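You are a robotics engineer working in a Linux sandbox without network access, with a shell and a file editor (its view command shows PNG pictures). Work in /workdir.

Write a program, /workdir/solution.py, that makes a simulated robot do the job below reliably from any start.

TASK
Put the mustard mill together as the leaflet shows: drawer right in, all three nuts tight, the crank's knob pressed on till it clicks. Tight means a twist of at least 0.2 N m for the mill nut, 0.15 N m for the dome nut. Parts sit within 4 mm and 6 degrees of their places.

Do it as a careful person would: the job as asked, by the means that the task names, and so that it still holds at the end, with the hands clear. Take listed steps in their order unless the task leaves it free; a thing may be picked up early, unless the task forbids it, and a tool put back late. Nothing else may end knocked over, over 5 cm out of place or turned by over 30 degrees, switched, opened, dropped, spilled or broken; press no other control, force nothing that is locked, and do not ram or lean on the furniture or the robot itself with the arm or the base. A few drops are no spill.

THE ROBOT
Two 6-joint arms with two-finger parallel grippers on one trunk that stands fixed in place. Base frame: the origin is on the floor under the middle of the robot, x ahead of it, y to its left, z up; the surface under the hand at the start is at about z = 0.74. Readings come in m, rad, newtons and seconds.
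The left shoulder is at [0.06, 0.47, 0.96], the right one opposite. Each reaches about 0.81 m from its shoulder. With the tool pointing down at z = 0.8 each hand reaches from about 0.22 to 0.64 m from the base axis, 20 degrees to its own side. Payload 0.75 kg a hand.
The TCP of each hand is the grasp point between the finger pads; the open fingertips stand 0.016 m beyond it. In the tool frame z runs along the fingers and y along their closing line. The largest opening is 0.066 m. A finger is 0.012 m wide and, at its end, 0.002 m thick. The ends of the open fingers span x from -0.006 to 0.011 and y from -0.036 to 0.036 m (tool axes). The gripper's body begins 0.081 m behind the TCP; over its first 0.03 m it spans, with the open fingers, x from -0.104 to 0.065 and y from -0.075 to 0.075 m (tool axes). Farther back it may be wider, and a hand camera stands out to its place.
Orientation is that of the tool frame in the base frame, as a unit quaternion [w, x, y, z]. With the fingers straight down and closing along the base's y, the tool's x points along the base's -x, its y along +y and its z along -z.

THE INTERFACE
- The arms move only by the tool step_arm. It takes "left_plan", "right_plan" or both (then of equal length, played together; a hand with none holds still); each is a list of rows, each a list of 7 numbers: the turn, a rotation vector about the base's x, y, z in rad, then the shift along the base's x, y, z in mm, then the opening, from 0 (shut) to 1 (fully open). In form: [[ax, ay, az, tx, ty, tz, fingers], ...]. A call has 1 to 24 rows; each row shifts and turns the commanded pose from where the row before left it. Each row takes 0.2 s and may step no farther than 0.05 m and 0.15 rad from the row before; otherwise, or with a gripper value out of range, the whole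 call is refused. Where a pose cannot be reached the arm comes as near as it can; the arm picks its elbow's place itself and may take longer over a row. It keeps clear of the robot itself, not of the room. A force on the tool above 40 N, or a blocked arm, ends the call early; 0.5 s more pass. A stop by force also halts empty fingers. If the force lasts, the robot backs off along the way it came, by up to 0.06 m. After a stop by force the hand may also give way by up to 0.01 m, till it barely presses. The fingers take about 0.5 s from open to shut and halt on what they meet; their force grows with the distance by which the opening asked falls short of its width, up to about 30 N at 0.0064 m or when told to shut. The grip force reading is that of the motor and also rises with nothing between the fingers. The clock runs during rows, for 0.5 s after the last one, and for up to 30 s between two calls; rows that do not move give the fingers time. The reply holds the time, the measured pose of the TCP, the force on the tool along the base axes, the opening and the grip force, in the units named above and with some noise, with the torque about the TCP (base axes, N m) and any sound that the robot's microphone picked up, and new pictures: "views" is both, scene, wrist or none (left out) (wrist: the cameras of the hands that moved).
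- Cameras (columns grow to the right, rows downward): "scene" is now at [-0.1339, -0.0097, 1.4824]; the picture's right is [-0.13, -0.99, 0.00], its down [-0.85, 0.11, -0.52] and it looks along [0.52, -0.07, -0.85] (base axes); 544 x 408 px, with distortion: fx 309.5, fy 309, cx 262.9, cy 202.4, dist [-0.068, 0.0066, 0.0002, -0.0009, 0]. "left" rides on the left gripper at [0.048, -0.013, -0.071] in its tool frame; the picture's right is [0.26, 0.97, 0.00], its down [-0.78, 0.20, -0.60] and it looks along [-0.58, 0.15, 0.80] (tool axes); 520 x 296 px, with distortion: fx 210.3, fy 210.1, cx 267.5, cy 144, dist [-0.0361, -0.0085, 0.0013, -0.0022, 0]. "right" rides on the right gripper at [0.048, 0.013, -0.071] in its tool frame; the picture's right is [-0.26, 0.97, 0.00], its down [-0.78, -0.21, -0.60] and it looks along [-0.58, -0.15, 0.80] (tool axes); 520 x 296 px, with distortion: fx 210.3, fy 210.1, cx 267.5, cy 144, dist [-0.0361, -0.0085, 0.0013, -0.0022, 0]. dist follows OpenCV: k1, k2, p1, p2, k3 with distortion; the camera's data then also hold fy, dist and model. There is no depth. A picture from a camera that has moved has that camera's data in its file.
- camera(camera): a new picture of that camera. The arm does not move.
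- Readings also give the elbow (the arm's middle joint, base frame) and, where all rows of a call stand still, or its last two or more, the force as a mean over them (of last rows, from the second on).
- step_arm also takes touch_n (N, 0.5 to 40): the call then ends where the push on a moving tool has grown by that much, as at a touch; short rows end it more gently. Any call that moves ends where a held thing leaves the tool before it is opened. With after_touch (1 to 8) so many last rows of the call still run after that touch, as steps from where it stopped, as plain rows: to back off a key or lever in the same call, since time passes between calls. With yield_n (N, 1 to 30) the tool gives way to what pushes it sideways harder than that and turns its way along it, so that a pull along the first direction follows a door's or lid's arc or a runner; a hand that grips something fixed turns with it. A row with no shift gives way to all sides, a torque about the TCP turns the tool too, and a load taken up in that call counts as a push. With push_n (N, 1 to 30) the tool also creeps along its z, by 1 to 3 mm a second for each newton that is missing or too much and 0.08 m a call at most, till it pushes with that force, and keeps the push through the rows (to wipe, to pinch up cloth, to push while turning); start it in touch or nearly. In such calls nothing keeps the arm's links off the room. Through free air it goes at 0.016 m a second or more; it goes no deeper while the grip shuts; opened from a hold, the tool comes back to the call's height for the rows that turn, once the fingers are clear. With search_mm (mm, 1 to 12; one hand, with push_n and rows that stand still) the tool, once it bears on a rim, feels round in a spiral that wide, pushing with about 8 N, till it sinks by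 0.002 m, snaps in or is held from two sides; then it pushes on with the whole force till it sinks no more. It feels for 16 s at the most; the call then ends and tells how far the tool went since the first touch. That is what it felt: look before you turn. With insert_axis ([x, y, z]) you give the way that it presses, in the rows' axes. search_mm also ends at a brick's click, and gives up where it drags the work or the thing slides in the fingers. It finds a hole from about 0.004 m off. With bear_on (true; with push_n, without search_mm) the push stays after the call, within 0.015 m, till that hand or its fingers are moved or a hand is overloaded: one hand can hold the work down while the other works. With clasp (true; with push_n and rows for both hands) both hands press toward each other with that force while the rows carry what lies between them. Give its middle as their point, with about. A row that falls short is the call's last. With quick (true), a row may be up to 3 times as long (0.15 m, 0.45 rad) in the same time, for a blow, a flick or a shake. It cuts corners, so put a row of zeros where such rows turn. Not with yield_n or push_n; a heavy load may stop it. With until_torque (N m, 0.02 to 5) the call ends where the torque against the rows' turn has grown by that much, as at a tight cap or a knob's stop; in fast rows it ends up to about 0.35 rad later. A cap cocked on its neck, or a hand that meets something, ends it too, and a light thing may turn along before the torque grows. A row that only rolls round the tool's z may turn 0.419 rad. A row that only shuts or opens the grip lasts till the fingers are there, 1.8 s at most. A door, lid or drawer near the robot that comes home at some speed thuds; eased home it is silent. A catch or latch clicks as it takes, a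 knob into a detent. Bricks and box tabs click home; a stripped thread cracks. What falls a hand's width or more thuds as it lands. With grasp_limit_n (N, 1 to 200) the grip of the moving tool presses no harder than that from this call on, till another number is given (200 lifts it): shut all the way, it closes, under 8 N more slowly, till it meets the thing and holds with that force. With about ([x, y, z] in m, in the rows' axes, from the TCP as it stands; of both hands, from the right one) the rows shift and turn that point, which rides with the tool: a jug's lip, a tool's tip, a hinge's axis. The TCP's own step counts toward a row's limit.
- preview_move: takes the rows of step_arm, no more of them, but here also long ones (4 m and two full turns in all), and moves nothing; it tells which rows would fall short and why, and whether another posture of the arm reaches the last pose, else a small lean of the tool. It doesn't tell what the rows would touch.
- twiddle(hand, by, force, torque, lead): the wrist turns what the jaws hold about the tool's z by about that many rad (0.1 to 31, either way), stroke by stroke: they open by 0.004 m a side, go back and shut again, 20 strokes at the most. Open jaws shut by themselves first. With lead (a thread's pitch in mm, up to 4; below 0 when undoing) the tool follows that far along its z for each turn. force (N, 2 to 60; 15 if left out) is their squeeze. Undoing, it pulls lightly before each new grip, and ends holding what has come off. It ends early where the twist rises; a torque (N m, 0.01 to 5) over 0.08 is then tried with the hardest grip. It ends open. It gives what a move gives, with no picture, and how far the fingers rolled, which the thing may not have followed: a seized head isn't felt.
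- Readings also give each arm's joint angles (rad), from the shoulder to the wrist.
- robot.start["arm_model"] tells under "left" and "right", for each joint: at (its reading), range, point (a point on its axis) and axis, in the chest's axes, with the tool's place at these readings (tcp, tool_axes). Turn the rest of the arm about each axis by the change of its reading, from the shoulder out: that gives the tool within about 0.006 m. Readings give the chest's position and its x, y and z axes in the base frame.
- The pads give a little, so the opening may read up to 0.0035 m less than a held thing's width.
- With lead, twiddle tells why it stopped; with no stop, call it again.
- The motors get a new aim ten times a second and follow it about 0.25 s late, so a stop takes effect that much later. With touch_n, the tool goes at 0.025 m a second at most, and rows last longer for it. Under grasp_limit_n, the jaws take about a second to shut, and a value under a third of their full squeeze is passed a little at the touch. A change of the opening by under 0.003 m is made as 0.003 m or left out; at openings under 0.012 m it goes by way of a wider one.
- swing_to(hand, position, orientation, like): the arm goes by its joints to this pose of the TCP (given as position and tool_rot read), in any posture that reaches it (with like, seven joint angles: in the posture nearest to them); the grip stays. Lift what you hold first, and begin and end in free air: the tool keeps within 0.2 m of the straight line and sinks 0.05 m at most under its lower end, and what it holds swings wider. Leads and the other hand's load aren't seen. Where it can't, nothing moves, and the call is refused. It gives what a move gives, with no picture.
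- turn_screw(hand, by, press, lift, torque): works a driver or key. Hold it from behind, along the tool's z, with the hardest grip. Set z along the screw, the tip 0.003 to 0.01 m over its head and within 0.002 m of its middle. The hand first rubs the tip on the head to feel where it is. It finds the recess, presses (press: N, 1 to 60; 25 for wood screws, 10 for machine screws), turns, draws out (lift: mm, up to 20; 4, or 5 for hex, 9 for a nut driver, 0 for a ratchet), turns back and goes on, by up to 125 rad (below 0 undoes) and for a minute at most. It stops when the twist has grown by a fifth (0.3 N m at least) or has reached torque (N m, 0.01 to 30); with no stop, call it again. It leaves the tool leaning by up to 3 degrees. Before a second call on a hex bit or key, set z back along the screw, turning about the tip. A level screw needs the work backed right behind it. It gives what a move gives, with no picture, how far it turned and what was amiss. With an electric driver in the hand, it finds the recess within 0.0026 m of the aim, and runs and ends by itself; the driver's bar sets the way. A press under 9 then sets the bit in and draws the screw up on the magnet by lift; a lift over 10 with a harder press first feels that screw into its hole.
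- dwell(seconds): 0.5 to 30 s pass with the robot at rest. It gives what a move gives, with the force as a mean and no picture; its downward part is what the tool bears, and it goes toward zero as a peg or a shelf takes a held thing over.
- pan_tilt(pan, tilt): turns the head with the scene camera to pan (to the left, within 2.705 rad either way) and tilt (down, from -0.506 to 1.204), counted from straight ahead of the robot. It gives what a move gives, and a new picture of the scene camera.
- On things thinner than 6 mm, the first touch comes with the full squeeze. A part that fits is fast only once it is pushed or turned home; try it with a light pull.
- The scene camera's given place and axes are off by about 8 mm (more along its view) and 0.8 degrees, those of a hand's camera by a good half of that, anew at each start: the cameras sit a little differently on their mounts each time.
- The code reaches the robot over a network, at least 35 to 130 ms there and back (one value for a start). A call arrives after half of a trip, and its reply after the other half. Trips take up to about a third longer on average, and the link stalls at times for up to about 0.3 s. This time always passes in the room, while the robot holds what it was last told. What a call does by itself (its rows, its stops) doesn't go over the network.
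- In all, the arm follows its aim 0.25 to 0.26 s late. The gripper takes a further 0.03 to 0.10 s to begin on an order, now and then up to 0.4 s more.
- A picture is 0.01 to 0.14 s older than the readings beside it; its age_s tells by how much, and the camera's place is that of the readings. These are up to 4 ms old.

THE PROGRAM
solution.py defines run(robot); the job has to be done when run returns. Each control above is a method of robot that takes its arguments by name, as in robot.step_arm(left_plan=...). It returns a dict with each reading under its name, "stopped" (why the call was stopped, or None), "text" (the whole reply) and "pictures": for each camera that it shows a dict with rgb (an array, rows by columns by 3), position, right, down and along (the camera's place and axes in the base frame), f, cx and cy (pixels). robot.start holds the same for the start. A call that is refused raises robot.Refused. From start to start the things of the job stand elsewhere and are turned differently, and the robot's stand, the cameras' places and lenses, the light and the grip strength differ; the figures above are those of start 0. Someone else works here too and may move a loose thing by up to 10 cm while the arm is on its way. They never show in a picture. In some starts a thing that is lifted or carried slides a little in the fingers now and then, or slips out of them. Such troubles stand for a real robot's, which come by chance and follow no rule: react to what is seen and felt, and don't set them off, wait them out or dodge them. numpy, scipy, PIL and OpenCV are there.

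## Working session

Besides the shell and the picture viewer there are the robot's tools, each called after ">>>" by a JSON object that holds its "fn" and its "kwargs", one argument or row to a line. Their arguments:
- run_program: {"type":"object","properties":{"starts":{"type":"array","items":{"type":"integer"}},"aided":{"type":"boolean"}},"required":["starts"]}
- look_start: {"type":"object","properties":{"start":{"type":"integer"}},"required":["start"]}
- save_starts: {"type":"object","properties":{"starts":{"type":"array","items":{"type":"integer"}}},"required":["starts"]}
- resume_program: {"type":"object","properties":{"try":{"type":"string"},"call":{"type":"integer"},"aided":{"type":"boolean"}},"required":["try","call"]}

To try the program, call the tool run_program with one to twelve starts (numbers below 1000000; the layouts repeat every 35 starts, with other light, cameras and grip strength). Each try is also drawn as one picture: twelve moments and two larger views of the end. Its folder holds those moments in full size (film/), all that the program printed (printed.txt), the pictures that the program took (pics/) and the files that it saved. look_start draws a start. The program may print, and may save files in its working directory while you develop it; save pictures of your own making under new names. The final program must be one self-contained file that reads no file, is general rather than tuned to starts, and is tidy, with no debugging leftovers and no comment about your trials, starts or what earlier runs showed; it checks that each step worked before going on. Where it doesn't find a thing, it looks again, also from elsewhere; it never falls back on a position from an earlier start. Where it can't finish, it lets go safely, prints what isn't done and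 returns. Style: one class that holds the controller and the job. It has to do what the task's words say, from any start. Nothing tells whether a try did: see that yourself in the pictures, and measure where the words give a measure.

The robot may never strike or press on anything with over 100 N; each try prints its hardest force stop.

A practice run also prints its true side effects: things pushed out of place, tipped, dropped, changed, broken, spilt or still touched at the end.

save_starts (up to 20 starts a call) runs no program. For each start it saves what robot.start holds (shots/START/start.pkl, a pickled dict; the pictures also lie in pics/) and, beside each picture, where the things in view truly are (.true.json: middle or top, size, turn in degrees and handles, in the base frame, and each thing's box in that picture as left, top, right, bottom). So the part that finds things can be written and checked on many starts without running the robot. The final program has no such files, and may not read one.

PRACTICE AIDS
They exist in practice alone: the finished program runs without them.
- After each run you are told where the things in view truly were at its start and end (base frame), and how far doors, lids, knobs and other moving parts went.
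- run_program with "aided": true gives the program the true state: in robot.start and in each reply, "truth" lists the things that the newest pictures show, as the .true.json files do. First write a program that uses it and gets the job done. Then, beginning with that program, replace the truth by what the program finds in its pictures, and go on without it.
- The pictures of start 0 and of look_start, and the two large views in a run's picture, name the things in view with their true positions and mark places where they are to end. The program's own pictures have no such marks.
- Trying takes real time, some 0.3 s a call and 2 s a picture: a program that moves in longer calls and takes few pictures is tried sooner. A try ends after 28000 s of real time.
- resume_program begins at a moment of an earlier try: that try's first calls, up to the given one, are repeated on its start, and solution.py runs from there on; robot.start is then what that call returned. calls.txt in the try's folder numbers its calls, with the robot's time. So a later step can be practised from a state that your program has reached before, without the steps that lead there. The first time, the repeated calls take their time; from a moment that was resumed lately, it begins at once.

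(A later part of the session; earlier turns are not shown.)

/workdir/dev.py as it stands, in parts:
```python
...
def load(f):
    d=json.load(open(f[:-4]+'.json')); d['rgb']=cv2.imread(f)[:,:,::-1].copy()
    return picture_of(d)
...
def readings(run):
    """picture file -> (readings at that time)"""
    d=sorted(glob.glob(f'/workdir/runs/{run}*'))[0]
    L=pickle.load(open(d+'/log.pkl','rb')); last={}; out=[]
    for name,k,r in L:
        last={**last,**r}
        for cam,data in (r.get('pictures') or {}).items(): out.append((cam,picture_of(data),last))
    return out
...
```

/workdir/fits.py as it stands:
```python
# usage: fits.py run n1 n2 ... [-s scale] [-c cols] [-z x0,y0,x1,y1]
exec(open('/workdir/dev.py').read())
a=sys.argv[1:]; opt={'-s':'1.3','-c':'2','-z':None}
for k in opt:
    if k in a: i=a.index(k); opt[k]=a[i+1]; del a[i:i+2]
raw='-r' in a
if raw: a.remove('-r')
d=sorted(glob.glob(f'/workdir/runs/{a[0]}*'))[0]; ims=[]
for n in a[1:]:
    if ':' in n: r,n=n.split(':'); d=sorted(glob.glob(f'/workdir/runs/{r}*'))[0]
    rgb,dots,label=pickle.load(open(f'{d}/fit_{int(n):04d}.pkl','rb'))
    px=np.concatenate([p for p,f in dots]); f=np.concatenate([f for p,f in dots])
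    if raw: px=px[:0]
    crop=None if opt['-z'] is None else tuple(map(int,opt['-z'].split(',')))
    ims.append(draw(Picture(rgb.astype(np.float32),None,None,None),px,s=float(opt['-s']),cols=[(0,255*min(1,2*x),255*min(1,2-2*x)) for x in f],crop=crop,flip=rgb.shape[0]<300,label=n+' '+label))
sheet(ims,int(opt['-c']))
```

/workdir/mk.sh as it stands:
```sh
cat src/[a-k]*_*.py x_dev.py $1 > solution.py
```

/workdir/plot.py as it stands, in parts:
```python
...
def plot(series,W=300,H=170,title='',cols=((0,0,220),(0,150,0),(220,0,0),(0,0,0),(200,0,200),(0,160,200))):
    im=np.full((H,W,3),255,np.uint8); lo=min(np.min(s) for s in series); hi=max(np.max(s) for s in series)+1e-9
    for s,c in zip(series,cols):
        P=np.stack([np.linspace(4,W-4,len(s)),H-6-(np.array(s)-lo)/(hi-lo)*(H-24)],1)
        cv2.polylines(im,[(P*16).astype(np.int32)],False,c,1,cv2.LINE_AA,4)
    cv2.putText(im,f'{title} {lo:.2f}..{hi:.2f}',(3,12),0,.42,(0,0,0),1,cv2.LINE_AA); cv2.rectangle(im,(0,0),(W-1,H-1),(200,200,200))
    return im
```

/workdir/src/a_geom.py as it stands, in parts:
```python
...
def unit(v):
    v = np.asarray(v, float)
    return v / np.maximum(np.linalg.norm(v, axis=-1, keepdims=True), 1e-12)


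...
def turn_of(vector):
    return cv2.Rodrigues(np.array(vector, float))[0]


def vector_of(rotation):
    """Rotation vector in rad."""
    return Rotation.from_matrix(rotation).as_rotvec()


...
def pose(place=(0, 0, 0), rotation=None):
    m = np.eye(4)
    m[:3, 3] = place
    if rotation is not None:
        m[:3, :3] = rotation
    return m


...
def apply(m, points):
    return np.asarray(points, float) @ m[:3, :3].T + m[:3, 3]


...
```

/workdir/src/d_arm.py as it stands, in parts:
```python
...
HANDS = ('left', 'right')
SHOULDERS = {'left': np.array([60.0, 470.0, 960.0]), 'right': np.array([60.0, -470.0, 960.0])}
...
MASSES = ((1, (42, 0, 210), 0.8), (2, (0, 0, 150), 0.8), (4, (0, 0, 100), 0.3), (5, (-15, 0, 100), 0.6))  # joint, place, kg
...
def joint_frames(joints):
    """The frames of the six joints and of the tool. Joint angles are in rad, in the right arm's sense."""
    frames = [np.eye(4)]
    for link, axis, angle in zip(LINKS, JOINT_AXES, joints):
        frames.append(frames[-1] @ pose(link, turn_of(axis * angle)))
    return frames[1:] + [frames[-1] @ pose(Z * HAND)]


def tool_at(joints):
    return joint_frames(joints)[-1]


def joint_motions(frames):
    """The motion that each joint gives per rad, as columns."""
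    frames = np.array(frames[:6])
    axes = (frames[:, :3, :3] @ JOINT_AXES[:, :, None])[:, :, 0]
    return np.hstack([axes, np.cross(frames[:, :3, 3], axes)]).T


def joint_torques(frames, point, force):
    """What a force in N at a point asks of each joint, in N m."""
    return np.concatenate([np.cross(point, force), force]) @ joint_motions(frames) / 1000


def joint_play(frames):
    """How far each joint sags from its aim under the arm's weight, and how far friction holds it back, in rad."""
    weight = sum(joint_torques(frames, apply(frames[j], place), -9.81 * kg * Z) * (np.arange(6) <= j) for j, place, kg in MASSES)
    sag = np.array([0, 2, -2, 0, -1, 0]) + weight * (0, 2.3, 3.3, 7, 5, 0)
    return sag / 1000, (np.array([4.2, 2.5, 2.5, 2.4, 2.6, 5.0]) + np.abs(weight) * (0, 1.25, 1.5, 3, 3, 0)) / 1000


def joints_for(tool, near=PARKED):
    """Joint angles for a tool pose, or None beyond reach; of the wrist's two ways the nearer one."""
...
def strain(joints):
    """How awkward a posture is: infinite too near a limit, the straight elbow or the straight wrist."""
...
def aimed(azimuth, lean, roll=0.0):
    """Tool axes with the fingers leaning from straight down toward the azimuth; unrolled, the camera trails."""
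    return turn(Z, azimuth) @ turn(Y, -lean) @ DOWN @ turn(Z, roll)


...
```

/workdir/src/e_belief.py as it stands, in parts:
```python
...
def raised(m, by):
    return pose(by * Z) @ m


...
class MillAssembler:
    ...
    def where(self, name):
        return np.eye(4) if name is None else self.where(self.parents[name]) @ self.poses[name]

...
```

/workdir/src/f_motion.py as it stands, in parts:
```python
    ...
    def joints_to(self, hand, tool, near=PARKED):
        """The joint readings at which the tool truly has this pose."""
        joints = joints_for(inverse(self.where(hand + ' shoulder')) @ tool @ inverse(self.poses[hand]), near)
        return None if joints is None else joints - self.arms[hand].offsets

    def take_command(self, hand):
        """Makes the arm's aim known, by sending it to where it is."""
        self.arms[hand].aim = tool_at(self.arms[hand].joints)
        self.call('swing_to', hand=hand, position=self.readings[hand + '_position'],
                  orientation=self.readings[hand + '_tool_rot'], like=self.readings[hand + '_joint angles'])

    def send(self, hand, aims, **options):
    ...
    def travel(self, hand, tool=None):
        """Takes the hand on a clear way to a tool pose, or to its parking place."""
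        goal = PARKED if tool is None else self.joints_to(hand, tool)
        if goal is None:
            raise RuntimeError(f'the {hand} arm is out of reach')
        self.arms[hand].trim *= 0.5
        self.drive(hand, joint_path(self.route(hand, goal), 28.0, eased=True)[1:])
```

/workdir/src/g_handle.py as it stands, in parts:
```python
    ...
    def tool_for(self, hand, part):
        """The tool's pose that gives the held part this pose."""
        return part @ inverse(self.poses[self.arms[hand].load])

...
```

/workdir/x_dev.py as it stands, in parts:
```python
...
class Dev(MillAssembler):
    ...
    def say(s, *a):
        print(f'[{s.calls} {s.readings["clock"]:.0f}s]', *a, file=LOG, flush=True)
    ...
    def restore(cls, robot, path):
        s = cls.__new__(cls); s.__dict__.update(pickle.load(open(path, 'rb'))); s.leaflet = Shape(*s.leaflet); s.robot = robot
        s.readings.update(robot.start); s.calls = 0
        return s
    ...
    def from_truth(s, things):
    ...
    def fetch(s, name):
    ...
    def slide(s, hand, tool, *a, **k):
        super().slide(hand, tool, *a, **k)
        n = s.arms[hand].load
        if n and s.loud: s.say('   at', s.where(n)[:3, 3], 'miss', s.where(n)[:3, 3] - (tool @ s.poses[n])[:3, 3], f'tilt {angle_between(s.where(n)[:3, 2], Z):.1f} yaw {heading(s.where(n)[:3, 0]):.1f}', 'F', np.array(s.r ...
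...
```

```bash
cd /workdir && python3 - <<'EOF'
import cv2,glob
fs=sorted(glob.glob('runs/019_start32/film/*'))
print(fs[-3:]); a=cv2.imread(fs[-2]); print(a.shape)
b=cv2.imread('runs/019_start32/film.png'); cv2.imwrite('pics/m.png',b[600:,:])
EOF
python3 fits.py 019_start32 113 133 136 142 -s 1.0 && cp pics/m.png pics/m2.png && python3 - <<'EOF'
import cv2
b=cv2.imread('/workdir/runs/019_start32/film.png')[600:,50:600]; a=cv2.imread('/workdir/pics/m2.png')
import numpy as np
b=cv2.resize(b,(int(b.shape[1]*a.shape[0]/b.shape[0]),a.shape[0])); cv2.imwrite('/workdir/pics/m.png',np.hstack([a,b]))
EOF
```

```text
['runs/019_start32/film/09_240s.png', 'runs/019_start32/film/10_285s.png', 'runs/019_start32/film/11_319s.png']
(400, 640, 3)
```

View /workdir/pics/m.png

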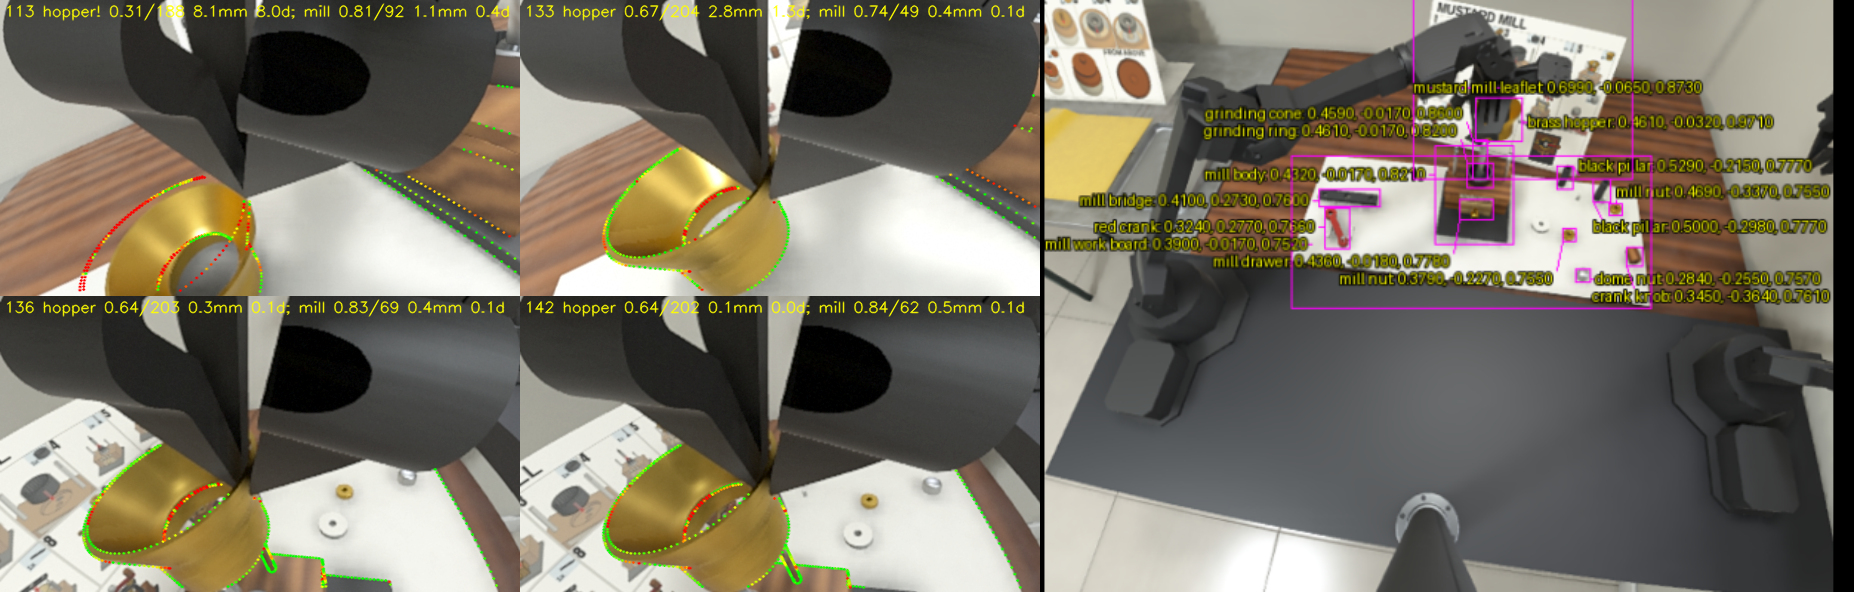

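```bash
cd /workdir && cat > e6.py <<'EOF'
def run(robot):
    s = Dev.restore(robot, '/workdir/runs/019_start32/ck_cone.pkl'); s.loud = 2
    call = s.call
    def logged(control, **k):
        r = call(control, **k)
        if control == 'step_arm' and s.calls > 33: s.say(r['text'][:120], s.arms['left'].joints * 57.3, 'aimq', joints_for(s.arms['left'].aim, s.arms['left'].joints) * 57.3, 'trim', s.arms['left'].trim * 1000, s.arms['left'].drag)
        return r
    s.call = logged
    try:
        c = s.fetch('hopper')
        s.slide('left', s.tool_for('left', raised(c.seat, 115)))
    except Exception: traceback.print_exc(file=__import__('sys').stdout, limit=-2)
EOF
sh mk.sh e6.py
```

```text
(no output)
```

>>> {"fn": "resume_program", "kwargs": {
  "try": "019_start32",
  "call": 96,
  "aided": true
}}

```text
start 32: the program ran to its end; ended at 175 s after 20 calls; force stops 0; side effects: none; picture: runs/020_start32/film.png
truly, at the start (base frame, m): mill drawer middle [0.314, 0.133, 0.766], turned -90.0 degrees; grinding ring middle [0.285, 0.029, 0.761], turned -179.0 degrees; grinding cone middle [0.433, -0.187, 0.809], turned 125.0 degrees; brass hopper middle [0.482, 0.2, 0.773], turned -5.0 degrees; black pillar middle [0.529, -0.215, 0.777], turned 72.0 degrees; black pillar middle [0.5, -0.298, 0.777], turned -58.0 degrees; mill bridge middle [0.41, 0.273, 0.76], turned -90.0 degrees; red crank middle [0.324, 0.277, 0.766], turned -146.0 degrees; mill nut middle [0.379, -0.227, 0.755], turned 80.0 degrees; mill nut middle [0.469, -0.337, 0.755], turned -172.0 degrees; dome nut middle [0.284, -0.255, 0.757], turned -109.0 degrees; crank knob middle [0.345, -0.366, 0.761], turned 104.0 degrees; mill body middle [0.432, -0.017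, 0.821], turned -90.0 degrees; mill work board middle [0.39, -0.017, 0.752], turned -90.0 degrees; mustard mill leaflet middle [0.699, -0.065, 0.873], turned -101.0 degrees
truly, at the end (base frame, m): mill drawer middle [0.436, -0.018, 0.778], turned -90.0 degrees; grinding ring middle [0.461, -0.017, 0.82], turned 63.0 degrees; grinding cone middle [0.459, -0.017, 0.86], turned -151.0 degrees; brass hopper middle [0.483, 0.2, 0.773], turned -4.0 degrees; black pillar middle [0.529, -0.215, 0.777], turned 72.0 degrees; black pillar middle [0.5, -0.298, 0.777], turned -58.0 degrees; mill bridge middle [0.41, 0.273, 0.76], turned -90.0 degrees; red crank middle [0.324, 0.277, 0.766], turned -146.0 degrees; mill nut middle [0.379, -0.227, 0.755], turned 80.0 degrees; mill nut middle [0.469, -0.337, 0.755], turned -172.0 degrees; dome nut middle [0.284, -0.255, 0.757], turned -109.0 degrees; crank knob middle [0.345, -0.364, 0.761], turned 105.0 degrees; mill body middle [0.432, -0.017, 0.821], turned -90.0 degrees; mill work board middle [0.39, -0.017, 0.752], turned -90.0 degrees; mustard mill leaflet middle [0.699, -0.065, 0.873], turned -101.0 degrees
```

```bash
cd /workdir && sed 's/  */ /g' runs/020_start32/log.txt | cut -c1-250
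```

```text
[0 142s] PLAN hopper left [ 0. 0. 64.2] cost 0.6 pick az 23 lean 29 place az -32 lean 29 0.4s
[2 149s] drive r 25 miss [-1.4 -0.8 2.2] q [-3.5 -8.1 -1.1 0.1 2.1 2.6] side [-1 -1 1 -1 1 1] F [ 5.5 -1.5 4.9]
[3 154s] drive l 24 miss [ 4. -10.9 11.1] q [ 7.8 -5.9 -45.4 -60.5 5.6 86.9] side [-1 1 -1 1 -1 -1] F [-5.3 8.2 1.7]
[4 154s] look l left 0.91/142 0.1mm 0.1d; mill 0.79/76 1.5mm 0.2d; hopper 0.72/182 2.8mm 1.0d
[5 156s] drive l 7 miss [-0.5 -9.3 6.8] q [ 4.8 -13.9 -17. -63.5 -15.7 67.7] side [ 1 1 1 1 -1 -1] F [ 1.5 -2.2 4.1]
[6 158s] drive l 2 miss [-4.8 -5.7 -0.9] q [ -1. -0. -12.6 -58.2 0.1 59.8] side [-1 1 1 1 1 -1] F [-0.7 3.6 4.1]
[7 158s] drive l 2 miss [-4.8 -5.2 -1.1] q [ -0.7 0.5 -12.9 -58.5 2.3 60.8] side [ 1 1 1 1 1 -1] F [-1.5 2. 3.1]
[8 159s] drive l 2 miss [-4.8 -5.5 -2.5] q [ 0.2 2.6 -12.2 -60.4 -3. 58.4] side [ 1 1 1 1 -1 -1] F [ 1.2 -2.9 2.3]
[9 159s] look l left 0.92/142 0.1mm 0.1d; hopper 0.59/232 0.6mm 1.0d
[10 161s] drive l 4 miss [ -7.6 -13.1 7.4] q [-15.5 -14.5 -17. -61.5 6.6 57.7] side [ 1 1 -1 1 -1 -1] F [-11.4 6.1 11.2]
[11 162s] drive l 4 miss [ -8.6 -18.7 11.9] q [-21.3 -22.8 -20.5 -70.9 1.7 66.5] side [ 1 1 1 1 -1 -1] F [-9.1 -3. 20. ]
[12 164s] drive l 4 miss [ -7.6 -21.9 11.8] q [-21.6 -22.2 -20.8 -69.3 -14.6 65.5] side [ 1 1 1 1 -1 -1] F [-7.7 -6.7 18.9]
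[13 165s] drive l 5 miss [ -7.8 -17.7 11.6] q [-20.6 -22.1 -18.5 -62.4 0.5 69.7] side [ 1 1 1 1 1 -1] F [-6.4 -6.5 18.4]
[14 166s] drive l 4 miss [ -6.9 -15.5 11.9] q [-15.2 -23.5 -19. -69.6 3.9 65.5] side [ 1 1 1 1 1 -1] F [-8.9 -3.1 18.7]
[16 169s] drive l 5 miss [ 4.5 1.6 -4.8] q [ 25.4 10.6 -16.1 -59.6 -12.9 52.4] side [ 1 -1 -1 -1 1 1] F [-0.6 -0.7 -6.3]
[16 169s] at [ 18.7 210.7 17.8] miss [ 1.9 -0.4 -6.4] tilt 2.6 yaw 55.5 F [-0.6 -0.7 -6.3]
[17 169s] look l hopper 0.68/194 22.8mm 2.8d; mill 0.79/99 0.9mm 0.4d
[17 169s] width 0.0 in hand [-5.2 2. -1.5 17.6 -0.9 39.4]
[18 174s] drive l 20 miss [ 6.4 -14.6 6. ] q [ 10.2 154.8 -311. -50. 179.9 26.7] side [-1 1 -1 -1 -1 1] F [-5.7 8.8 -0.8]
[19 174s] look l hopper! 0.25/195 0.6mm 0.4d; mill 0.90/34 2.5mm 0.3d
[19 174s] in hand [-5.2 2. -1.5 17.6 -0.9 39.4]
[20 175s] REPLY {'left hand out of reach, approached as far as the arm can': 'row 1 (row 1: the arm is stretched; short by 0.008 m and 0.0 rad)'}
[20 175s] drive l 4 miss [ 6.1 -17.4 38.1] q [ 10.9 225.1 -549. -62.6 317.1 29.9] side [-1 -1 1 1 -1 -1] F [-5.6 10.8 -3.3]
[20 175s] at [ 2.5 -21.5 215.4] miss [ 2.5 -21.5 36.2] tilt 3.1 yaw -0.2 F [-5.6 10.8 -3.3]
```

```bash
cd /workdir && sed -n '1,/PLAN hopper/p' runs/019_start32/log.txt | grep -v look | sed 's/  */ /g' | cut -c1-200 | head -30; grep REPLY runs/019_start*/log.txt | cut -c1-250
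```

```text
[16 40s] CHECKPOINT begin call 16 shots 4 cpu 1
[16 40s] PLAN drawer left [-50.4 0. 9.5] cost 1.9 pick az 0 lean 20 place az 0 lean 20 0.1s
[22 49s] REPLY {'left hand out of reach, approached as far as the arm can': "row 1 (row 1: the arm would meet the robot's body; short by 0.005 m and 0.017 rad)"}
[23 50s] REPLY {'left hand out of reach, approached as far as the arm can': "row 1 (row 1: the arm would meet the robot's body; short by 0.005 m and 0.017 rad)"}
[24 51s] REPLY {'left hand out of reach, approached as far as the arm can': "row 1 (row 1: the arm would meet the robot's body; short by 0.006 m and 0.017 rad)"}
[25 52s] REPLY {'left hand out of reach, approached as far as the arm can': "row 1 (row 1: the arm would meet the robot's body; short by 0.005 m and 0.017 rad)"}
[27 54s] at [-171.1 143.8 29.3] miss [-0.2 -3.4 1.8] tilt 0.4 yaw 0.5 F [-0.9 0.6 -7.8]
[28 54s] width 16.8 in hand [-0.6 -1.2 -0.8 1.1 0.2 3.6]
[30 57s] in hand [-0.7 -1.2 -0.7 1.1 0.2 3.5]
[32 59s] at [-142.6 -1.8 12.3] miss [-0.2 -1.8 2.8] tilt 0.4 yaw 0.4 F [-3.1 6.8 1.8]
[34 60s] at [-140. -2.1 10.9] miss [-1.6 -2.1 1.4] tilt 0.9 yaw 0.1 F [-0.4 -3.7 3.7]
[35 62s] at [-130.2 -0.8 9.1] miss [-0.8 -0.8 -0.4] tilt 0.4 yaw -0.0 F [-7.4 15. 4. ]
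[35 62s] PASSED 85
[36 65s] at [-54.2 0.1 9.3] miss [-0.8 0.1 -0.2] tilt 0.3 yaw -0.2 F [-10.4 17.8 4.6]
[37 66s] at [-49.2 0.1 9.2] miss [-0.8 0.1 -0.3] tilt 0.5 yaw -0.1 F [-11.5 19.5 5.1]
[40 69s] drawer: true [-24. -1. 30.] yaw -90.0 tilt 0 | believed [-23.6 -0.6 27.9] tilt 1.0 yaw 1
[40 69s] CHECKPOINT drawer call 40 shots 11 cpu 3
[40 69s] PLAN ring right [ 0. 0. 56.3] cost 3.7 pick az 121 lean 35 place az 0 lean 35 0.5s
[52 93s] at [-178.5 44.5 22.1] miss [-2.1 -2.8 -6.3] tilt 1.5 yaw 121.6 F [ 4.6 5. -9.9]
[53 93s] width 53.0 in hand [-0. 0.4 -0.3 -0.1 -0.1 0.3]
[56 100s] in hand [-0.1 0.6 -0.2 -0. -0.1 0.2]
[58 102s] at [-0.6 1.1 72.2] miss [-0.6 1.1 1. ] tilt 0.2 yaw -0.1 F [2.2 3.2 1.4]
[60 103s] at [ 1.1 -1.3 68. ] miss [ 1.1 -1.3 0.8] tilt 0.3 yaw -0.2 F [-1.1 -1.6 1.5]
[61 104s] at [-1.1 -0.5 58.9] miss [-1.1 -0.5 0.7] tilt 0.1 yaw 0.1 F [-1.9 -4.8 3.8]
[61 104s] PASSED 7.900000000000006
[62 105s] at [-0.3 -0.6 59. ] miss [-0.3 -0.6 -0.3] tilt 0.3 yaw 0.5 F [-10.2 -14.2 0.7]
[63 106s] at [ 0.4 0.3 58.7] miss [0.4 0.3 4.4] tilt 0.3 yaw 0.4 F [ -8.9 -14.8 4. ]
[66 109s] ring: true [ 1. 0. 72.] yaw 63.0 tilt 0 | believed [ 1. 0.2 70.6] tilt 0.3 yaw 0
[66 109s] CHECKPOINT ring call 66 shots 18 cpu 6
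[66 109s] PLAN cone right [ 0. 0. 50.3] cost 0.5 pick az -25 lean 25 place az 60 lean 25 0.3s
runs/019_start32/log.txt:[22 49s] REPLY {'left hand out of reach, approached as far as the arm can': "row 1 (row 1: the arm would meet the robot's body; short by 0.005 m and 0.017 rad)"}
runs/019_start32/log.txt:[23 50s] REPLY {'left hand out of reach, approached as far as the arm can': "row 1 (row 1: the arm would meet the robot's body; short by 0.005 m and 0.017 rad)"}
runs/019_start32/log.txt:[24 51s] REPLY {'left hand out of reach, approached as far as the arm can': "row 1 (row 1: the arm would meet the robot's body; short by 0.006 m and 0.017 rad)"}
runs/019_start32/log.txt:[25 52s] REPLY {'left hand out of reach, approached as far as the arm can': "row 1 (row 1: the arm would meet the robot's body; short by 0.005 m and 0.017 rad)"}
```

```bash
cd /workdir && cat > e7.py <<'EOF'
def run(robot):
    s = Dev(robot); s.loud = 0; rng = np.random.default_rng(1); rec = []
    s.from_truth(robot.start['truth'])
    for h in HANDS: s.take_command(h); s.travel(h)
    def note(h, q0):
        a = s.arms[h]; rec.append((h, q0, a.joints.copy(), a.aim.copy(), np.array(s.readings[h + '_force']), np.array(s.readings[h + '_ft_torque'])))
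    for h in HANDS:
        sg = 1 if h == 'left' else -1
        for i in range(12):
            T = pose((rng.uniform(-200, 0), sg * rng.uniform(-20, 250), rng.uniform(200, 230)), aimed(-sg * rng.uniform(-20, 90), rng.uniform(15, 50)))
            if strain(s.joints_to(h, raised(T, 20))) > 5: continue
            q0 = s.arms[h].joints; s.travel(h, T); note(h, q0)
            for k in range(8):
                q0 = s.arms[h].joints; d = unit(rng.normal(0, 1, 3)) * rng.uniform(4, 16)
                s.send(h, [pose(d * f) @ s.arms[h].aim for f in (0.6, 1)]); note(h, q0)
        s.travel(h)
    pickle.dump(rec, open('rec.pkl', 'wb'))
    h = 'left'; out = []
    for y in (0, 150, 300):
      for az, lean in ((0, 0), (0, 20), (0, 45), (180, 0), (-90, 0), (-90, 40)):
        for z in (770, 850):
            T = pose((400, y, z), aimed(az, lean)); a = pose(SHOULDERS[h]) @ s.arms[h].aim
            rows = [[*vector_of(T[:3, :3] @ a[:3, :3].T), *(T[:3, 3] - a[:3, 3]), 1]] + [[0, 0, 0, -10, 0, 0, 1]] * 23
            try: r = robot.preview_move(left_plan=rows)['text']
            except Exception as e: r = str(e)
            s.say(y, az, lean, z, r[:260].replace('\n', ' '))
EOF
sh mk.sh e7.py
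```

```text
(no output)
```

>>> {"fn": "run_program", "kwargs": {
  "starts": [8,32],
  "aided": true
}}

```text
start 8: the program ran to its end; ended at 282 s after 252 calls; force stops 0; side effects: none; picture: runs/021_start8/film.png
truly, at the start (base frame, m): mill drawer middle [0.414, 0.133, 0.766], turned -90.0 degrees; grinding ring middle [0.374, -0.082, 0.761], turned 99.0 degrees; grinding cone middle [0.441, -0.307, 0.809], turned -81.0 degrees; brass hopper middle [0.594, 0.197, 0.773], turned 169.0 degrees; black pillar middle [0.597, -0.29, 0.777], turned -102.0 degrees; black pillar middle [0.617, -0.135, 0.777], turned -1.0 degrees; mill bridge middle [0.51, 0.273, 0.76], turned -90.0 degrees; red crank middle [0.411, 0.315, 0.766], turned -33.0 degrees; mill nut middle [0.486, -0.137, 0.755], turned -36.0 degrees; mill nut middle [0.498, -0.297, 0.755], turned 147.0 degrees; dome nut middle [0.378, -0.266, 0.757], turned 154.0 degrees; crank knob middle [0.47, -0.364, 0.761], turned 60.0 degrees; mill work board middle [0.49, -0.017, 0.752], turned -90.0 degrees; mill body middle [0.532, -0.017, 0.821], turned -90.0 degrees
truly, at the end (base frame, m): mill drawer middle [0.414, 0.133, 0.766], turned -90.0 degrees; grinding ring middle [0.374, -0.082, 0.761], turned 99.0 degrees; grinding cone middle [0.441, -0.307, 0.809], turned -81.0 degrees; brass hopper middle [0.594, 0.197, 0.773], turned 169.0 degrees; black pillar middle [0.597, -0.29, 0.777], turned -102.0 degrees; black pillar middle [0.617, -0.135, 0.777], turned -1.0 degrees; mill bridge middle [0.51, 0.273, 0.76], turned -90.0 degrees; red crank middle [0.411, 0.315, 0.766], turned -33.0 degrees; mill nut middle [0.486, -0.137, 0.755], turned -36.0 degrees; mill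 nut middle [0.498, -0.297, 0.755], turned 147.0 degrees; dome nut middle [0.378, -0.266, 0.757], turned 154.0 degrees; crank knob middle [0.47, -0.364, 0.761], turned 60.0 degrees

start 32: the program ran to its end; ended at 282 s after 259 calls; force stops 0; side effects: none; picture: runs/021_start32/film.png
truly, at the start (base frame, m): mill drawer middle [0.314, 0.133, 0.766], turned -90.0 degrees; grinding ring middle [0.285, 0.029, 0.761], turned -179.0 degrees; grinding cone middle [0.433, -0.187, 0.809], turned 125.0 degrees; brass hopper middle [0.482, 0.2, 0.773], turned -5.0 degrees; black pillar middle [0.529, -0.215, 0.777], turned 72.0 degrees; black pillar middle [0.5, -0.298, 0.777], turned -58.0 degrees; mill bridge middle [0.41, 0.273, 0.76], turned -90.0 degrees; red crank middle [0.324, 0.277, 0.766], turned -146.0 degrees; mill nut middle [0.379, -0.227, 0.755], turned 80.0 degrees; mill nut middle [0.469, -0.337, 0.755], turned -172.0 degrees; dome nut middle [0.284, -0.255, 0.757], turned -109.0 degrees; crank knob middle [0.345, -0.366, 0.761], turned 104.0 degrees; mill body middle [0.432, -0.017, 0.821], turned -90.0 degrees; mill work board middle [0.39, -0.017, 0.752], turned -90.0 degrees; mustard mill leaflet middle [0.699, -0.065, 0.873], turned -101.0 degrees
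truly, at the end (base frame, m): mill drawer middle [0.314, 0.133, 0.766], turned -90.0 degrees; grinding ring middle [0.285, 0.029, 0.761], turned -179.0 degrees; grinding cone middle [0.433, -0.187, 0.809], turned 125.0 degrees; brass hopper middle [0.482, 0.2, 0.773], turned -5.0 degrees; black pillar middle [0.529, -0.215, 0.777], turned 72.0 degrees; black pillar middle [0.5, -0.298, 0.777], turned -58.0 degrees; mill bridge middle [0.41, 0.273, 0.76], turned -90.0 degrees; red crank middle [0.324, 0.277, 0.766], turned -146.0 degrees; mill nut middle [0.379, -0.227, 0.755], turned 80.0 degrees; mill nut middle [0.469, -0.337, 0.755], turned -172.0 degrees; dome nut middle [0.284, -0.255, 0.757], turned -109.0 degrees; crank knob middle [0.345, -0.366, 0.761], turned 104.0 degrees
```

```bash
cd /workdir && cut -c1-200 runs/021_start32/log.txt | tail -36 | sed 's/^\[[^]]*\]//' ; cat > t_r.py <<'EOF'
exec(open('/workdir/dev.py').read())
import matplotlib; matplotlib.use('Agg'); import matplotlib.pyplot as plt
fig,ax=plt.subplots(2,6,figsize=(18,6))
for run,mk in (('021_start8','.'),('021_start32','x')):
  rec=pickle.load(open(f'runs/{run}/rec.pkl','rb'))
  for hand,col in (('left','b'),('right','r')):
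    D=[]
    for h,q0,q,aim,F,T in rec:
        if h!=hand: continue
        fr=joint_frames(q); J=joint_motions(fr); p=fr[-1][:3,3]
        tau=np.concatenate([T*1000+np.cross(p,F),F])@J/1000
        w=sum(joint_torques(fr, apply(fr[j], place), -9.81 * kg * Z) * (np.arange(6) <= j) for j, place, kg in MASSES)
        qa=joints_for(aim,q); sag,band=joint_play(fr)
        D.append((qa-q,tau,w,q-q0,sag,band,q))
    e,tau,w,dq,sag,band,q=np.array(D).transpose(1,0,2)
    for j in range(6):
        A=np.stack([tau[:,j],w[:,j],np.ones(len(e))],1); c=np.linalg.lstsq(A,e[:,j],rcond=None)[0]
        m=np.abs(dq[:,j])>0.003
        B=np.stack([np.sign(dq[m,j]),np.sign(dq[m,j])*abs(w[m,j]),w[m,j],np.ones(m.sum())],1); d=np.linalg.lstsq(B,-tau[m,j],rcond=None)[0]
        print(run,hand,j,f'K {-1/c[0]:.0f} sag/w {c[1]*1000:.2f} off {c[2]*1000:.1f} res {np.std(e[:,j]-A@c)*1000:.2f} mrad | fric',d,f'res {np.std(-tau[m,j]-B@d):.3f} n {m.sum()} w {w[:,j].mean():.1f}')
        ax[0,j].plot(-tau[:,j],(e[:,j]+sag[:,j])*1000,col+mk,ms=3); ax[1,j].plot(np.clip(dq[:,j]*1000,-30,30),-tau[:,j],col+mk,ms=3)
plt.tight_layout(); plt.savefig('pics/m.png',dpi=75)
EOF
python3 t_r.py
```

```text
 0 0 0 770 left hand would fall short: row 21, 22, 23, 24 (row 21: the arm would meet the robot's body; short by 0.006 m and 0.0 rad; no clear posture reaches the last pose from here)
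 0 0 0 850 left hand would fall short: row 23, 24 (row 23: the arm would meet the robot's body; short by 0.006 m and 0.0 rad; no clear posture reaches the last pose from here)
 0 0 20 770 left hand would fall short: row 15, 16, 17, 18, 19, 20, 21, 22, 23, 24 (row 15: the arm would meet the robot's body; short by 0.006 m and 0.0 rad; no clear posture reaches the la
 0 0 20 850 left hand would fall short: row 24 (row 24: the arm would meet the robot's body; short by 0.011 m and 0.0 rad; no clear posture reaches the last pose from here)
 0 0 45 770 left hand would fall short: row 14, 15, 16, 17, 18, 19, 20, 21, 22, 23, 24 (row 14: the arm would meet the robot's body; short by 0.012 m and 0.0 rad; no clear posture reaches th
 0 0 45 850 left hand would fall short: row 24 (row 24: the arm would meet the robot's body; short by 0.005 m and 0.0 rad; no clear posture reaches the last pose from here)
 0 180 0 770 left hand would fall short: row 1, 2, 3, 4, 5, 6, 7, 8, 9, 10, 11, 12, 13, 14, 15, 16, 17, 18, 19, 20, 21, 22, 23, 24 (row 1: joint 6 at its end (1 is at the shoulder); short by
 0 180 0 850 left hand would fall short: row 1, 2, 3, 4, 5, 6, 7, 8, 9, 10, 11, 12, 13, 14, 15, 16, 17, 18, 19, 20, 21, 22, 23, 24 (row 1: joint 6 at its end (1 is at the shoulder); short by
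 0 -90 0 770 left hand would fall short: row 18, 19, 20, 21, 22, 23, 24 (row 18: the arm would meet the robot's body; short by 0.009 m and 0.0 rad; no clear posture reaches the last pose fro
 0 -90 0 850 left hand would fall short: row 21, 22, 23, 24 (row 21: the arm would meet the robot's body; short by 0.012 m and 0.0 rad; no clear posture reaches the last pose from here; it d
 0 -90 40 770 left hand would fall short: row 16, 17, 18, 19, 20, 21, 22, 23, 24 (row 16: the arm would meet the robot's body; short by 0.004 m and 0.0 rad; no clear posture reaches the last
 0 -90 40 850 left hand would fall short: row 20, 21, 22, 23, 24 (row 20: the arm would meet the robot's body; short by 0.004 m and 0.0 rad; no clear posture reaches the last pose from here;
 150 0 0 770 left hand would fall short: row 21, 22, 23, 24 (row 21: the arm would meet the robot's body; short by 0.006 m and 0.0 rad; no clear posture reaches the last pose from here)
 150 0 0 850 left hand would fall short: row 23, 24 (row 23: the arm would meet the robot's body; short by 0.007 m and 0.0 rad; no clear posture reaches the last pose from here)
 150 0 20 770 left hand would fall short: row 15, 16, 17, 18, 19, 20, 21, 22, 23, 24 (row 15: the arm would meet the robot's body; short by 0.007 m and 0.0 rad; no clear posture reaches the 
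 150 0 20 850 left hand would fall short: row 24 (row 24: the arm would meet the robot's body; short by 0.012 m and 0.0 rad; no clear posture reaches the last pose from here)
 150 0 45 770 left hand would fall short: row 14, 15, 16, 17, 18, 19, 20, 21, 22, 23, 24 (row 14: the arm would meet the robot's body; short by 0.012 m and 0.0 rad; no clear posture reaches 
 150 0 45 850 left hand would fall short: row 24 (row 24: the arm would meet the robot's body; short by 0.005 m and 0.0 rad; no clear posture reaches the last pose from here)
 150 180 0 770 left hand would fall short: row 1, 2, 3, 4, 5, 6, 7, 8, 9, 10, 11, 12, 13, 14, 15, 16, 17, 18, 19, 20, 21, 22, 23, 24 (row 1: joint 6 at its end (1 is at the shoulder); short 
 150 180 0 850 left hand would fall short: row 1, 2, 3, 4, 5, 6, 7, 8, 9, 10, 11, 12, 13, 14, 15, 16, 17, 18, 19, 20, 21, 22, 23, 24 (row 1: joint 6 at its end (1 is at the shoulder); short 
 150 -90 0 770 left hand would fall short: row 18, 19, 20, 21, 22, 23, 24 (row 18: the arm would meet the robot's body; short by 0.008 m and 0.0 rad; no clear posture reaches the last pose f
 150 -90 0 850 left hand would fall short: row 21, 22, 23, 24 (row 21: the arm would meet the robot's body; short by 0.012 m and 0.0 rad; no clear posture reaches the last pose from here; it
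 150 -90 40 770 left hand would fall short: row 17, 18, 19, 20, 21, 22, 23, 24 (row 17: the arm would meet the robot's body; short by 0.014 m and 0.0 rad; no clear posture reaches the last p
 150 -90 40 850 left hand would fall short: row 20, 21, 22, 23, 24 (row 20: the arm would meet the robot's body; short by 0.004 m and 0.0 rad; no clear posture reaches the last pose from her
 300 0 0 770 left hand would fall short: row 21, 22, 23, 24 (row 21: the arm would meet the robot's body; short by 0.006 m and 0.0 rad; no clear posture reaches the last pose from here)
 300 0 0 850 left hand would fall short: row 23, 24 (row 23: the arm would meet the robot's body; short by 0.008 m and 0.0 rad; no clear posture reaches the last pose from here)
 300 0 20 770 left hand would fall short: row 15, 16, 17, 18, 19, 20, 21, 22, 23, 24 (row 15: the arm would meet the robot's body; short by 0.007 m and 0.0 rad; no clear posture reaches the 
 300 0 20 850 left hand would fall short: row 24 (row 24: the arm would meet the robot's body; short by 0.011 m and 0.0 rad; no clear posture reaches the last pose from here)
 300 0 45 770 left hand would fall short: row 14, 15, 16, 17, 18, 19, 20, 21, 22, 23, 24 (row 14: the arm would meet the robot's body; short by 0.012 m and 0.0 rad; no clear posture reaches 
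 300 0 45 850 left hand would fall short: row 24 (row 24: the arm would meet the robot's body; short by 0.004 m and 0.0 rad; no clear posture reaches the last pose from here)
 300 180 0 770 left hand would fall short: row 1, 2, 3, 4, 5, 6, 7, 8, 9, 10, 11, 12, 13, 14, 15, 16, 17, 18, 19, 20, 21, 22, 23, 24 (row 1: joint 6 at its end (1 is at the shoulder); short 
 300 180 0 850 left hand would fall short: row 1, 2, 3, 4, 5, 6, 7, 8, 9, 10, 11, 12, 13, 14, 15, 16, 17, 18, 19, 20, 21, 22, 23, 24 (row 1: joint 6 at its end (1 is at the shoulder); short 
 300 -90 0 770 left hand would fall short: row 18, 19, 20, 21, 22, 23, 24 (row 18: the arm would meet the robot's body; short by 0.008 m and 0.0 rad; no clear posture reaches the last pose f
 300 -90 0 850 left hand would fall short: row 21, 22, 23, 24 (row 21: the arm would meet the robot's body; short by 0.012 m and 0.0 rad; no clear posture reaches the last pose from here; it
 300 -90 40 770 left hand would fall short: row 17, 18, 19, 20, 21, 22, 23, 24 (row 17: the arm would meet the robot's body; short by 0.014 m and 0.0 rad; no clear posture reaches the last p
 300 -90 40 850 left hand would fall short: row 20, 21, 22, 23, 24 (row 20: the arm would meet the robot's body; short by 0.004 m and 0.0 rad; no clear posture reaches the last pose from herTraceback (most recent call last):
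  File "/workdir/t_r.py", line 2, in <module>
    import matplotlib; matplotlib.use('Agg'); import matplotlib.pyplot as plt
    ^^^^^^^^^^^^^^^^^
ModuleNotFoundError: No module named 'matplotlib'
```

```bash
cd /workdir && sed -i '/matplotlib/d; /^fig,ax/d; /ax\[0,j\]/d; /^plt\./d' t_r.py && python3 t_r.py | sed 's/021_start//; s/  */ /g'; cat plot.py | head -20
```

```text
8 left 0 K 535 sag/w 0.00 off -2.0 res 5.48 mrad | fric [ 0.23 0. 0. -0.02] res 0.826 n 65 w 0.0
8 left 1 K -457 sag/w -1.03 off -13.2 res 11.25 mrad | fric [ 1.67 -0.23 -0.01 -0.38] res 1.034 n 65 w 7.1
8 left 2 K 348 sag/w -1.93 off 2.2 res 5.35 mrad | fric [-3.66 1.77 -0.07 0.18] res 0.966 n 74 w 4.0
8 left 3 K -350 sag/w -13.32 off 0.6 res 4.05 mrad | fric [-0.13 -0.13 -0.17 -0.05] res 0.322 n 67 w -0.1
8 left 4 K -1328 sag/w -9.09 off -0.6 res 5.05 mrad | fric [-1.22 0.54 -0.62 -0.05] res 2.081 n 85 w 0.3
8 left 5 K 21 sag/w -193.15 off -3.8 res 6.30 mrad | fric [ 0.07 -22.34 -33.15 0.01] res 0.044 n 76 w 0.0
8 right 0 K 683 sag/w 0.00 off 1.3 res 5.36 mrad | fric [ 0.27 0. 0. -0.01] res 0.810 n 70 w 0.0
8 right 1 K -1041 sag/w -0.97 off -12.4 res 10.87 mrad | fric [ 2.23 -0.32 -0.1 0.22] res 0.505 n 60 w 7.4
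8 right 2 K 358 sag/w -2.83 off -0.9 res 4.46 mrad | fric [-4.99 1.99 -0.31 1.22] res 0.624 n 83 w 4.0
8 right 3 K -270 sag/w -8.56 off -0.6 res 3.55 mrad | fric [-0.06 -0.41 -0.22 -0.03] res 0.246 n 66 w 0.0
8 right 4 K -2444 sag/w -10.58 off 3.0 res 3.86 mrad | fric [-0.7 -0.82 -1.57 0.37] res 1.792 n 92 w 0.3
8 right 5 K 16 sag/w 872.71 off 1.1 res 4.72 mrad | fric [ 0.05 2.76 -4.79 0.01] res 0.039 n 78 w -0.0
32 left 0 K 729 sag/w 0.00 off -2.0 res 4.72 mrad | fric [ 0.22 0. 0. -0.02] res 0.826 n 77 w 0.0
32 left 1 K -872 sag/w -1.14 off -8.0 res 9.24 mrad | fric [ 1.43 -0.27 0.04 -0.49] res 0.726 n 74 w 5.9
32 left 2 K 379 sag/w -1.20 off -0.0 res 5.81 mrad | fric [-0.56 0.9 -0.5 1.67] res 0.955 n 89 w 3.9
32 left 3 K -716 sag/w -13.47 off -0.9 res 5.04 mrad | fric [-0.14 -0.08 -0.29 -0.01] res 0.292 n 79 w -0.1
32 left 4 K -3955 sag/w -7.25 off -3.1 res 3.86 mrad | fric [-1.21 1.35 -0.6 -0.41] res 1.666 n 92 w 0.2
32 left 5 K 18 sag/w 2532.85 off -1.7 res 6.86 mrad | fric [ 0.07 3.32 -7.28 -0. ] res 0.044 n 85 w 0.0
32 right 0 K 222 sag/w 0.00 off -0.0 res 4.28 mrad | fric [ 0.46 0. 0. -0.02] res 0.533 n 78 w 0.0
32 right 1 K 1184 sag/w -3.72 off 6.1 res 10.25 mrad | fric [ 1.06 -0.15 -0.12 0.47] res 0.898 n 67 w 6.2
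32 right 2 K 320 sag/w 5.91 off -32.4 res 4.33 mrad | fric [-3.84 1.73 0.17 -0.72] res 0.767 n 83 w 4.0
32 right 3 K -227 sag/w -7.28 off 1.5 res 4.63 mrad | fric [-0.11 -0.4 -0.13 0.02] res 0.228 n 80 w 0.0
32 right 4 K -1765 sag/w -6.64 off 1.4 res 3.96 mrad | fric [-1.06 0.72 -0.94 0.28] res 1.549 n 90 w 0.3
32 right 5 K 16 sag/w 2367.37 off -1.6 res 5.85 mrad | fric [ 0.07 18.57 4.49 -0. ] res 0.041 n 87 w -0.0
import numpy as np,cv2
def plot(series,W=300,H=170,title='',cols=((0,0,220),(0,150,0),(220,0,0),(0,0,0),(200,0,200),(0,160,200))):
    im=np.full((H,W,3),255,np.uint8); lo=min(np.min(s) for s in series); hi=max(np.max(s) for s in series)+1e-9
    for s,c in zip(series,cols):
        P=np.stack([np.linspace(4,W-4,len(s)),H-6-(np.array(s)-lo)/(hi-lo)*(H-24)],1)
        cv2.polylines(im,[(P*16).astype(np.int32)],False,c,1,cv2.LINE_AA,4)
    cv2.putText(im,f'{title} {lo:.2f}..{hi:.2f}',(3,12),0,.42,(0,0,0),1,cv2.LINE_AA); cv2.rectangle(im,(0,0),(W-1,H-1),(200,200,200))
    return im
```

```bash
cd /workdir && cat > t_r.py <<'EOF'
exec(open('/workdir/dev.py').read())
for run in ('021_start8','021_start32'):
  rec=pickle.load(open(f'runs/{run}/rec.pkl','rb'))
  for hand in HANDS:
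    D=[]
    for h,q0,q,aim,F,T in rec:
        if h!=hand: continue
        fr=joint_frames(q); J=joint_motions(fr); p=fr[-1][:3,3]
        t1=np.concatenate([np.cross(p,F),F])@J/1000; t2=T@J[:3]
        w=sum(joint_torques(fr, apply(fr[j], place), -9.81 * kg * Z) * (np.arange(6) <= j) for j, place, kg in MASSES)
        qa=joints_for(aim,q); sag,band=joint_play(fr)
        D.append((qa-q,t1,t2,w,q-q0,sag,band,q))
    e,t1,t2,w,dq,sag,band,q=np.array(D).transpose(1,0,2)
    for j in range(6):
        A=np.stack([t1[:,j],t2[:,j],w[:,j],np.ones(len(e))],1); c=np.linalg.lstsq(A,e[:,j],rcond=None)[0]
        m=np.abs(dq[:,j])>0.003
        B=np.stack([np.sign(dq[m,j])*band[m,j],sag[m,j],np.ones(m.sum())],1); d=np.linalg.lstsq(B,e[m,j],rcond=None)[0]
        print(run[4:],hand,j,c*1000,f'res {np.std(e[:,j]-A@c)*1000:.2f} | drag,sag,off',d*(1,1,1000),f'res {np.std(e[m,j]-B@d)*1000:.2f} band {band[:,j].mean()*1000:.1f}')
EOF
python3 t_r.py | sed 's/  */ /g'
```

```text
start8 left 0 [-0.91 36.77 0. -1.9 ] res 4.54 | drag,sag,off [ 1.44 0. -0.51] res 1.98 band 4.2
start8 left 1 [ 0.93 -15.97 -1. -12.5 ] res 11.18 | drag,sag,off [ 1.01 -1.23 2.8 ] res 6.48 band 11.4
start8 left 2 [-2.69 6.99 -1.76 1.36] res 5.28 | drag,sag,off [ 1.17 -1.1 6.6 ] res 6.11 band 8.5
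start8 left 3 [ 2.78 -25.92 -12.82 0.46] res 3.77 | drag,sag,off [ 0.41 -1.85 1.07] res 3.85 band 3.3
start8 left 4 [ 0.29 -22.26 -8.65 -0.57] res 4.54 | drag,sag,off [ 0.76 -2.04 -2.39] res 4.76 band 3.5
start8 left 5 [ 0. -47.3 -193.15 -3.78] res 6.30 | drag,sag,off [ 0.9 -0. -3.16] res 5.64 band 5.0
start8 right 0 [-0.59 35.7 0. 1.16] res 4.43 | drag,sag,off [1.41 0. 0.8 ] res 1.63 band 4.2
start8 right 1 [ -0.9 -27.61 -0.92 -11.45] res 10.59 | drag,sag,off [ 1.07 -0.85 -2.53] res 2.37 band 11.7
start8 right 2 [-2.68 3.07 -2.93 -0.61] res 4.43 | drag,sag,off [ 1.01 -1.55 4.78] res 4.32 band 8.5
start8 right 3 [ 2.97 -9.48 -8.25 -0.54] res 3.48 | drag,sag,off [ 0.42 -1.24 -0.76] res 3.97 band 3.4
start8 right 4 [ 0.1 -15.25 -9.21 2.77] res 3.49 | drag,sag,off [ 0.55 -1.88 0.6 ] res 3.54 band 3.4
start8 right 5 [ 0. -63.04 872.71 1.14] res 4.72 | drag,sag,off [0.92 0. 1.49] res 4.57 band 5.0
start32 left 0 [-0.76 26.24 0. -1.64] res 4.05 | drag,sag,off [ 1.12 0. -1.04] res 2.32 band 4.2
start32 left 1 [ 0.61 -5.61 -1.17 -7.53] res 9.22 | drag,sag,off [ 1.14 -1.35 3.32] res 2.96 band 9.9
start32 left 2 [-2.51 3.07 -0.98 -1.01] res 5.78 | drag,sag,off [ 0.96 -0.09 -4.46] res 5.94 band 8.3
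start32 left 3 [ 1.87 -19.07 -13.37 -0.97] res 4.90 | drag,sag,off [ 0.68 -1.98 -1.76] res 4.85 band 3.4
start32 left 4 [ -0.16 -16.48 -6.7 -3.04] res 3.29 | drag,sag,off [ 0.59 -1.64 -4.73] res 3.55 band 3.4
start32 left 5 [ 0. -54.56 2532.85 -1.72] res 6.86 | drag,sag,off [ 1. 0. -0.93] res 6.77 band 5.0
start32 right 0 [-1.84 30.07 0. -0.18] res 3.37 | drag,sag,off [1.12 0. 0.01] res 2.25 band 4.2
start32 right 1 [ -2.91 -31.45 -3.77 7.78] res 9.95 | drag,sag,off [ 1.08 -1.21 2.32] res 2.54 band 10.3
start32 right 2 [ -3.01 2.5 6.57 -35.18] res 4.29 | drag,sag,off [ 1.2 2.21 -33.43] res 3.86 band 8.5
start32 right 3 [ 4.22 -11.28 -7.34 1.34] res 4.55 | drag,sag,off [ 0.5 -0.82 1.35] res 4.79 band 3.1
start32 right 4 [ 0.05 -18.74 -6.5 1.63] res 3.41 | drag,sag,off [ 0.69 -1.23 -0.03] res 3.22 band 3.6
start32 right 5 [ -0. -61.68 2367.37 -1.56] res 5.85 | drag,sag,off [ 0.98 0. -2.06] res 6.17 band 5.0
```

```bash
cd /workdir && cat > t_r.py <<'EOF'
exec(open('/workdir/dev.py').read())
G=[]
for run in ('021_start8','021_start32'):
  rec=pickle.load(open(f'runs/{run}/rec.pkl','rb'))
  for hand in HANDS:
    R=[r for r in rec if r[0]==hand]; g=[]
    for i in range(0,len(R),9):
        es=[]; sides=np.zeros(6)
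        for h,q0,q,aim,F,T in R[i:i+9]:
            fr=joint_frames(q); sag,band=joint_play(fr); dq=q-q0
            sides=np.where(abs(dq)>0.0008,np.sign(dq),sides)
            qc=q-sag+sides*band*np.array([1.2,1.05,1.05,.6,.6,1])
            es.append(vector_of(tool_at(qc)[:3,:3]@aim[:3,:3].T)*1000)
        es=np.array(es[1:]); g.append((es.mean(0),es.std(0),aim[:3,:3]))
    m=np.mean([a[0] for a in g],0); print(run,hand,'between',np.std([a[0] for a in g],0),'within',np.mean([a[1] for a in g],0))
    G+=[(a[0]-m,a[2]) for a in g]
E=np.array([a[0] for a in G])
def test(name,f):
    P=np.array([vector_of(f(R)@R.T)*1000 for _,R in G]); print(name,'corr',round((P*E).sum()/np.sqrt((P*P).sum()*(E*E).sum()+1e-9),2),'size',P.std().round(1))
for d in (.01,.005,.02):
    rd=lambda x:np.round(np.array(x)/d)*d
    test(f'quat {d}',lambda R:Rotation.from_quat(rd(Rotation.from_matrix(R).as_quat())).as_matrix())
    test(f'rotvec {d}',lambda R:turn_of(rd(vector_of(R))))
    test(f'euler {d}',lambda R:Rotation.from_euler('xyz',rd(Rotation.from_matrix(R).as_euler('xyz'))).as_matrix())
EOF
python3 t_r.py
```

```text
021_start8 left between [2.99 2.41 1.91] within [7.74 6.99 3.68]
021_start8 right between [1.94 3.06 2.45] within [6.34 6.91 3.54]
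021_start32 left between [2.81 2.36 2.3 ] within [5.31 3.81 3.02]
021_start32 right between [4.16 3.26 1.94] within [5.29 3.67 3.55]
quat 0.01 corr 0.01 size 5.3
rotvec 0.01 corr 0.07 size 2.6
euler 0.01 corr -0.07 size 2.8
quat 0.005 corr -0.07 size 2.7
rotvec 0.005 corr 0.01 size 1.1
euler 0.005 corr -0.13 size 1.4
quat 0.02 corr -0.02 size 12.2
rotvec 0.02 corr 0.01 size 4.8
euler 0.02 corr 0.1 size 5.7
```

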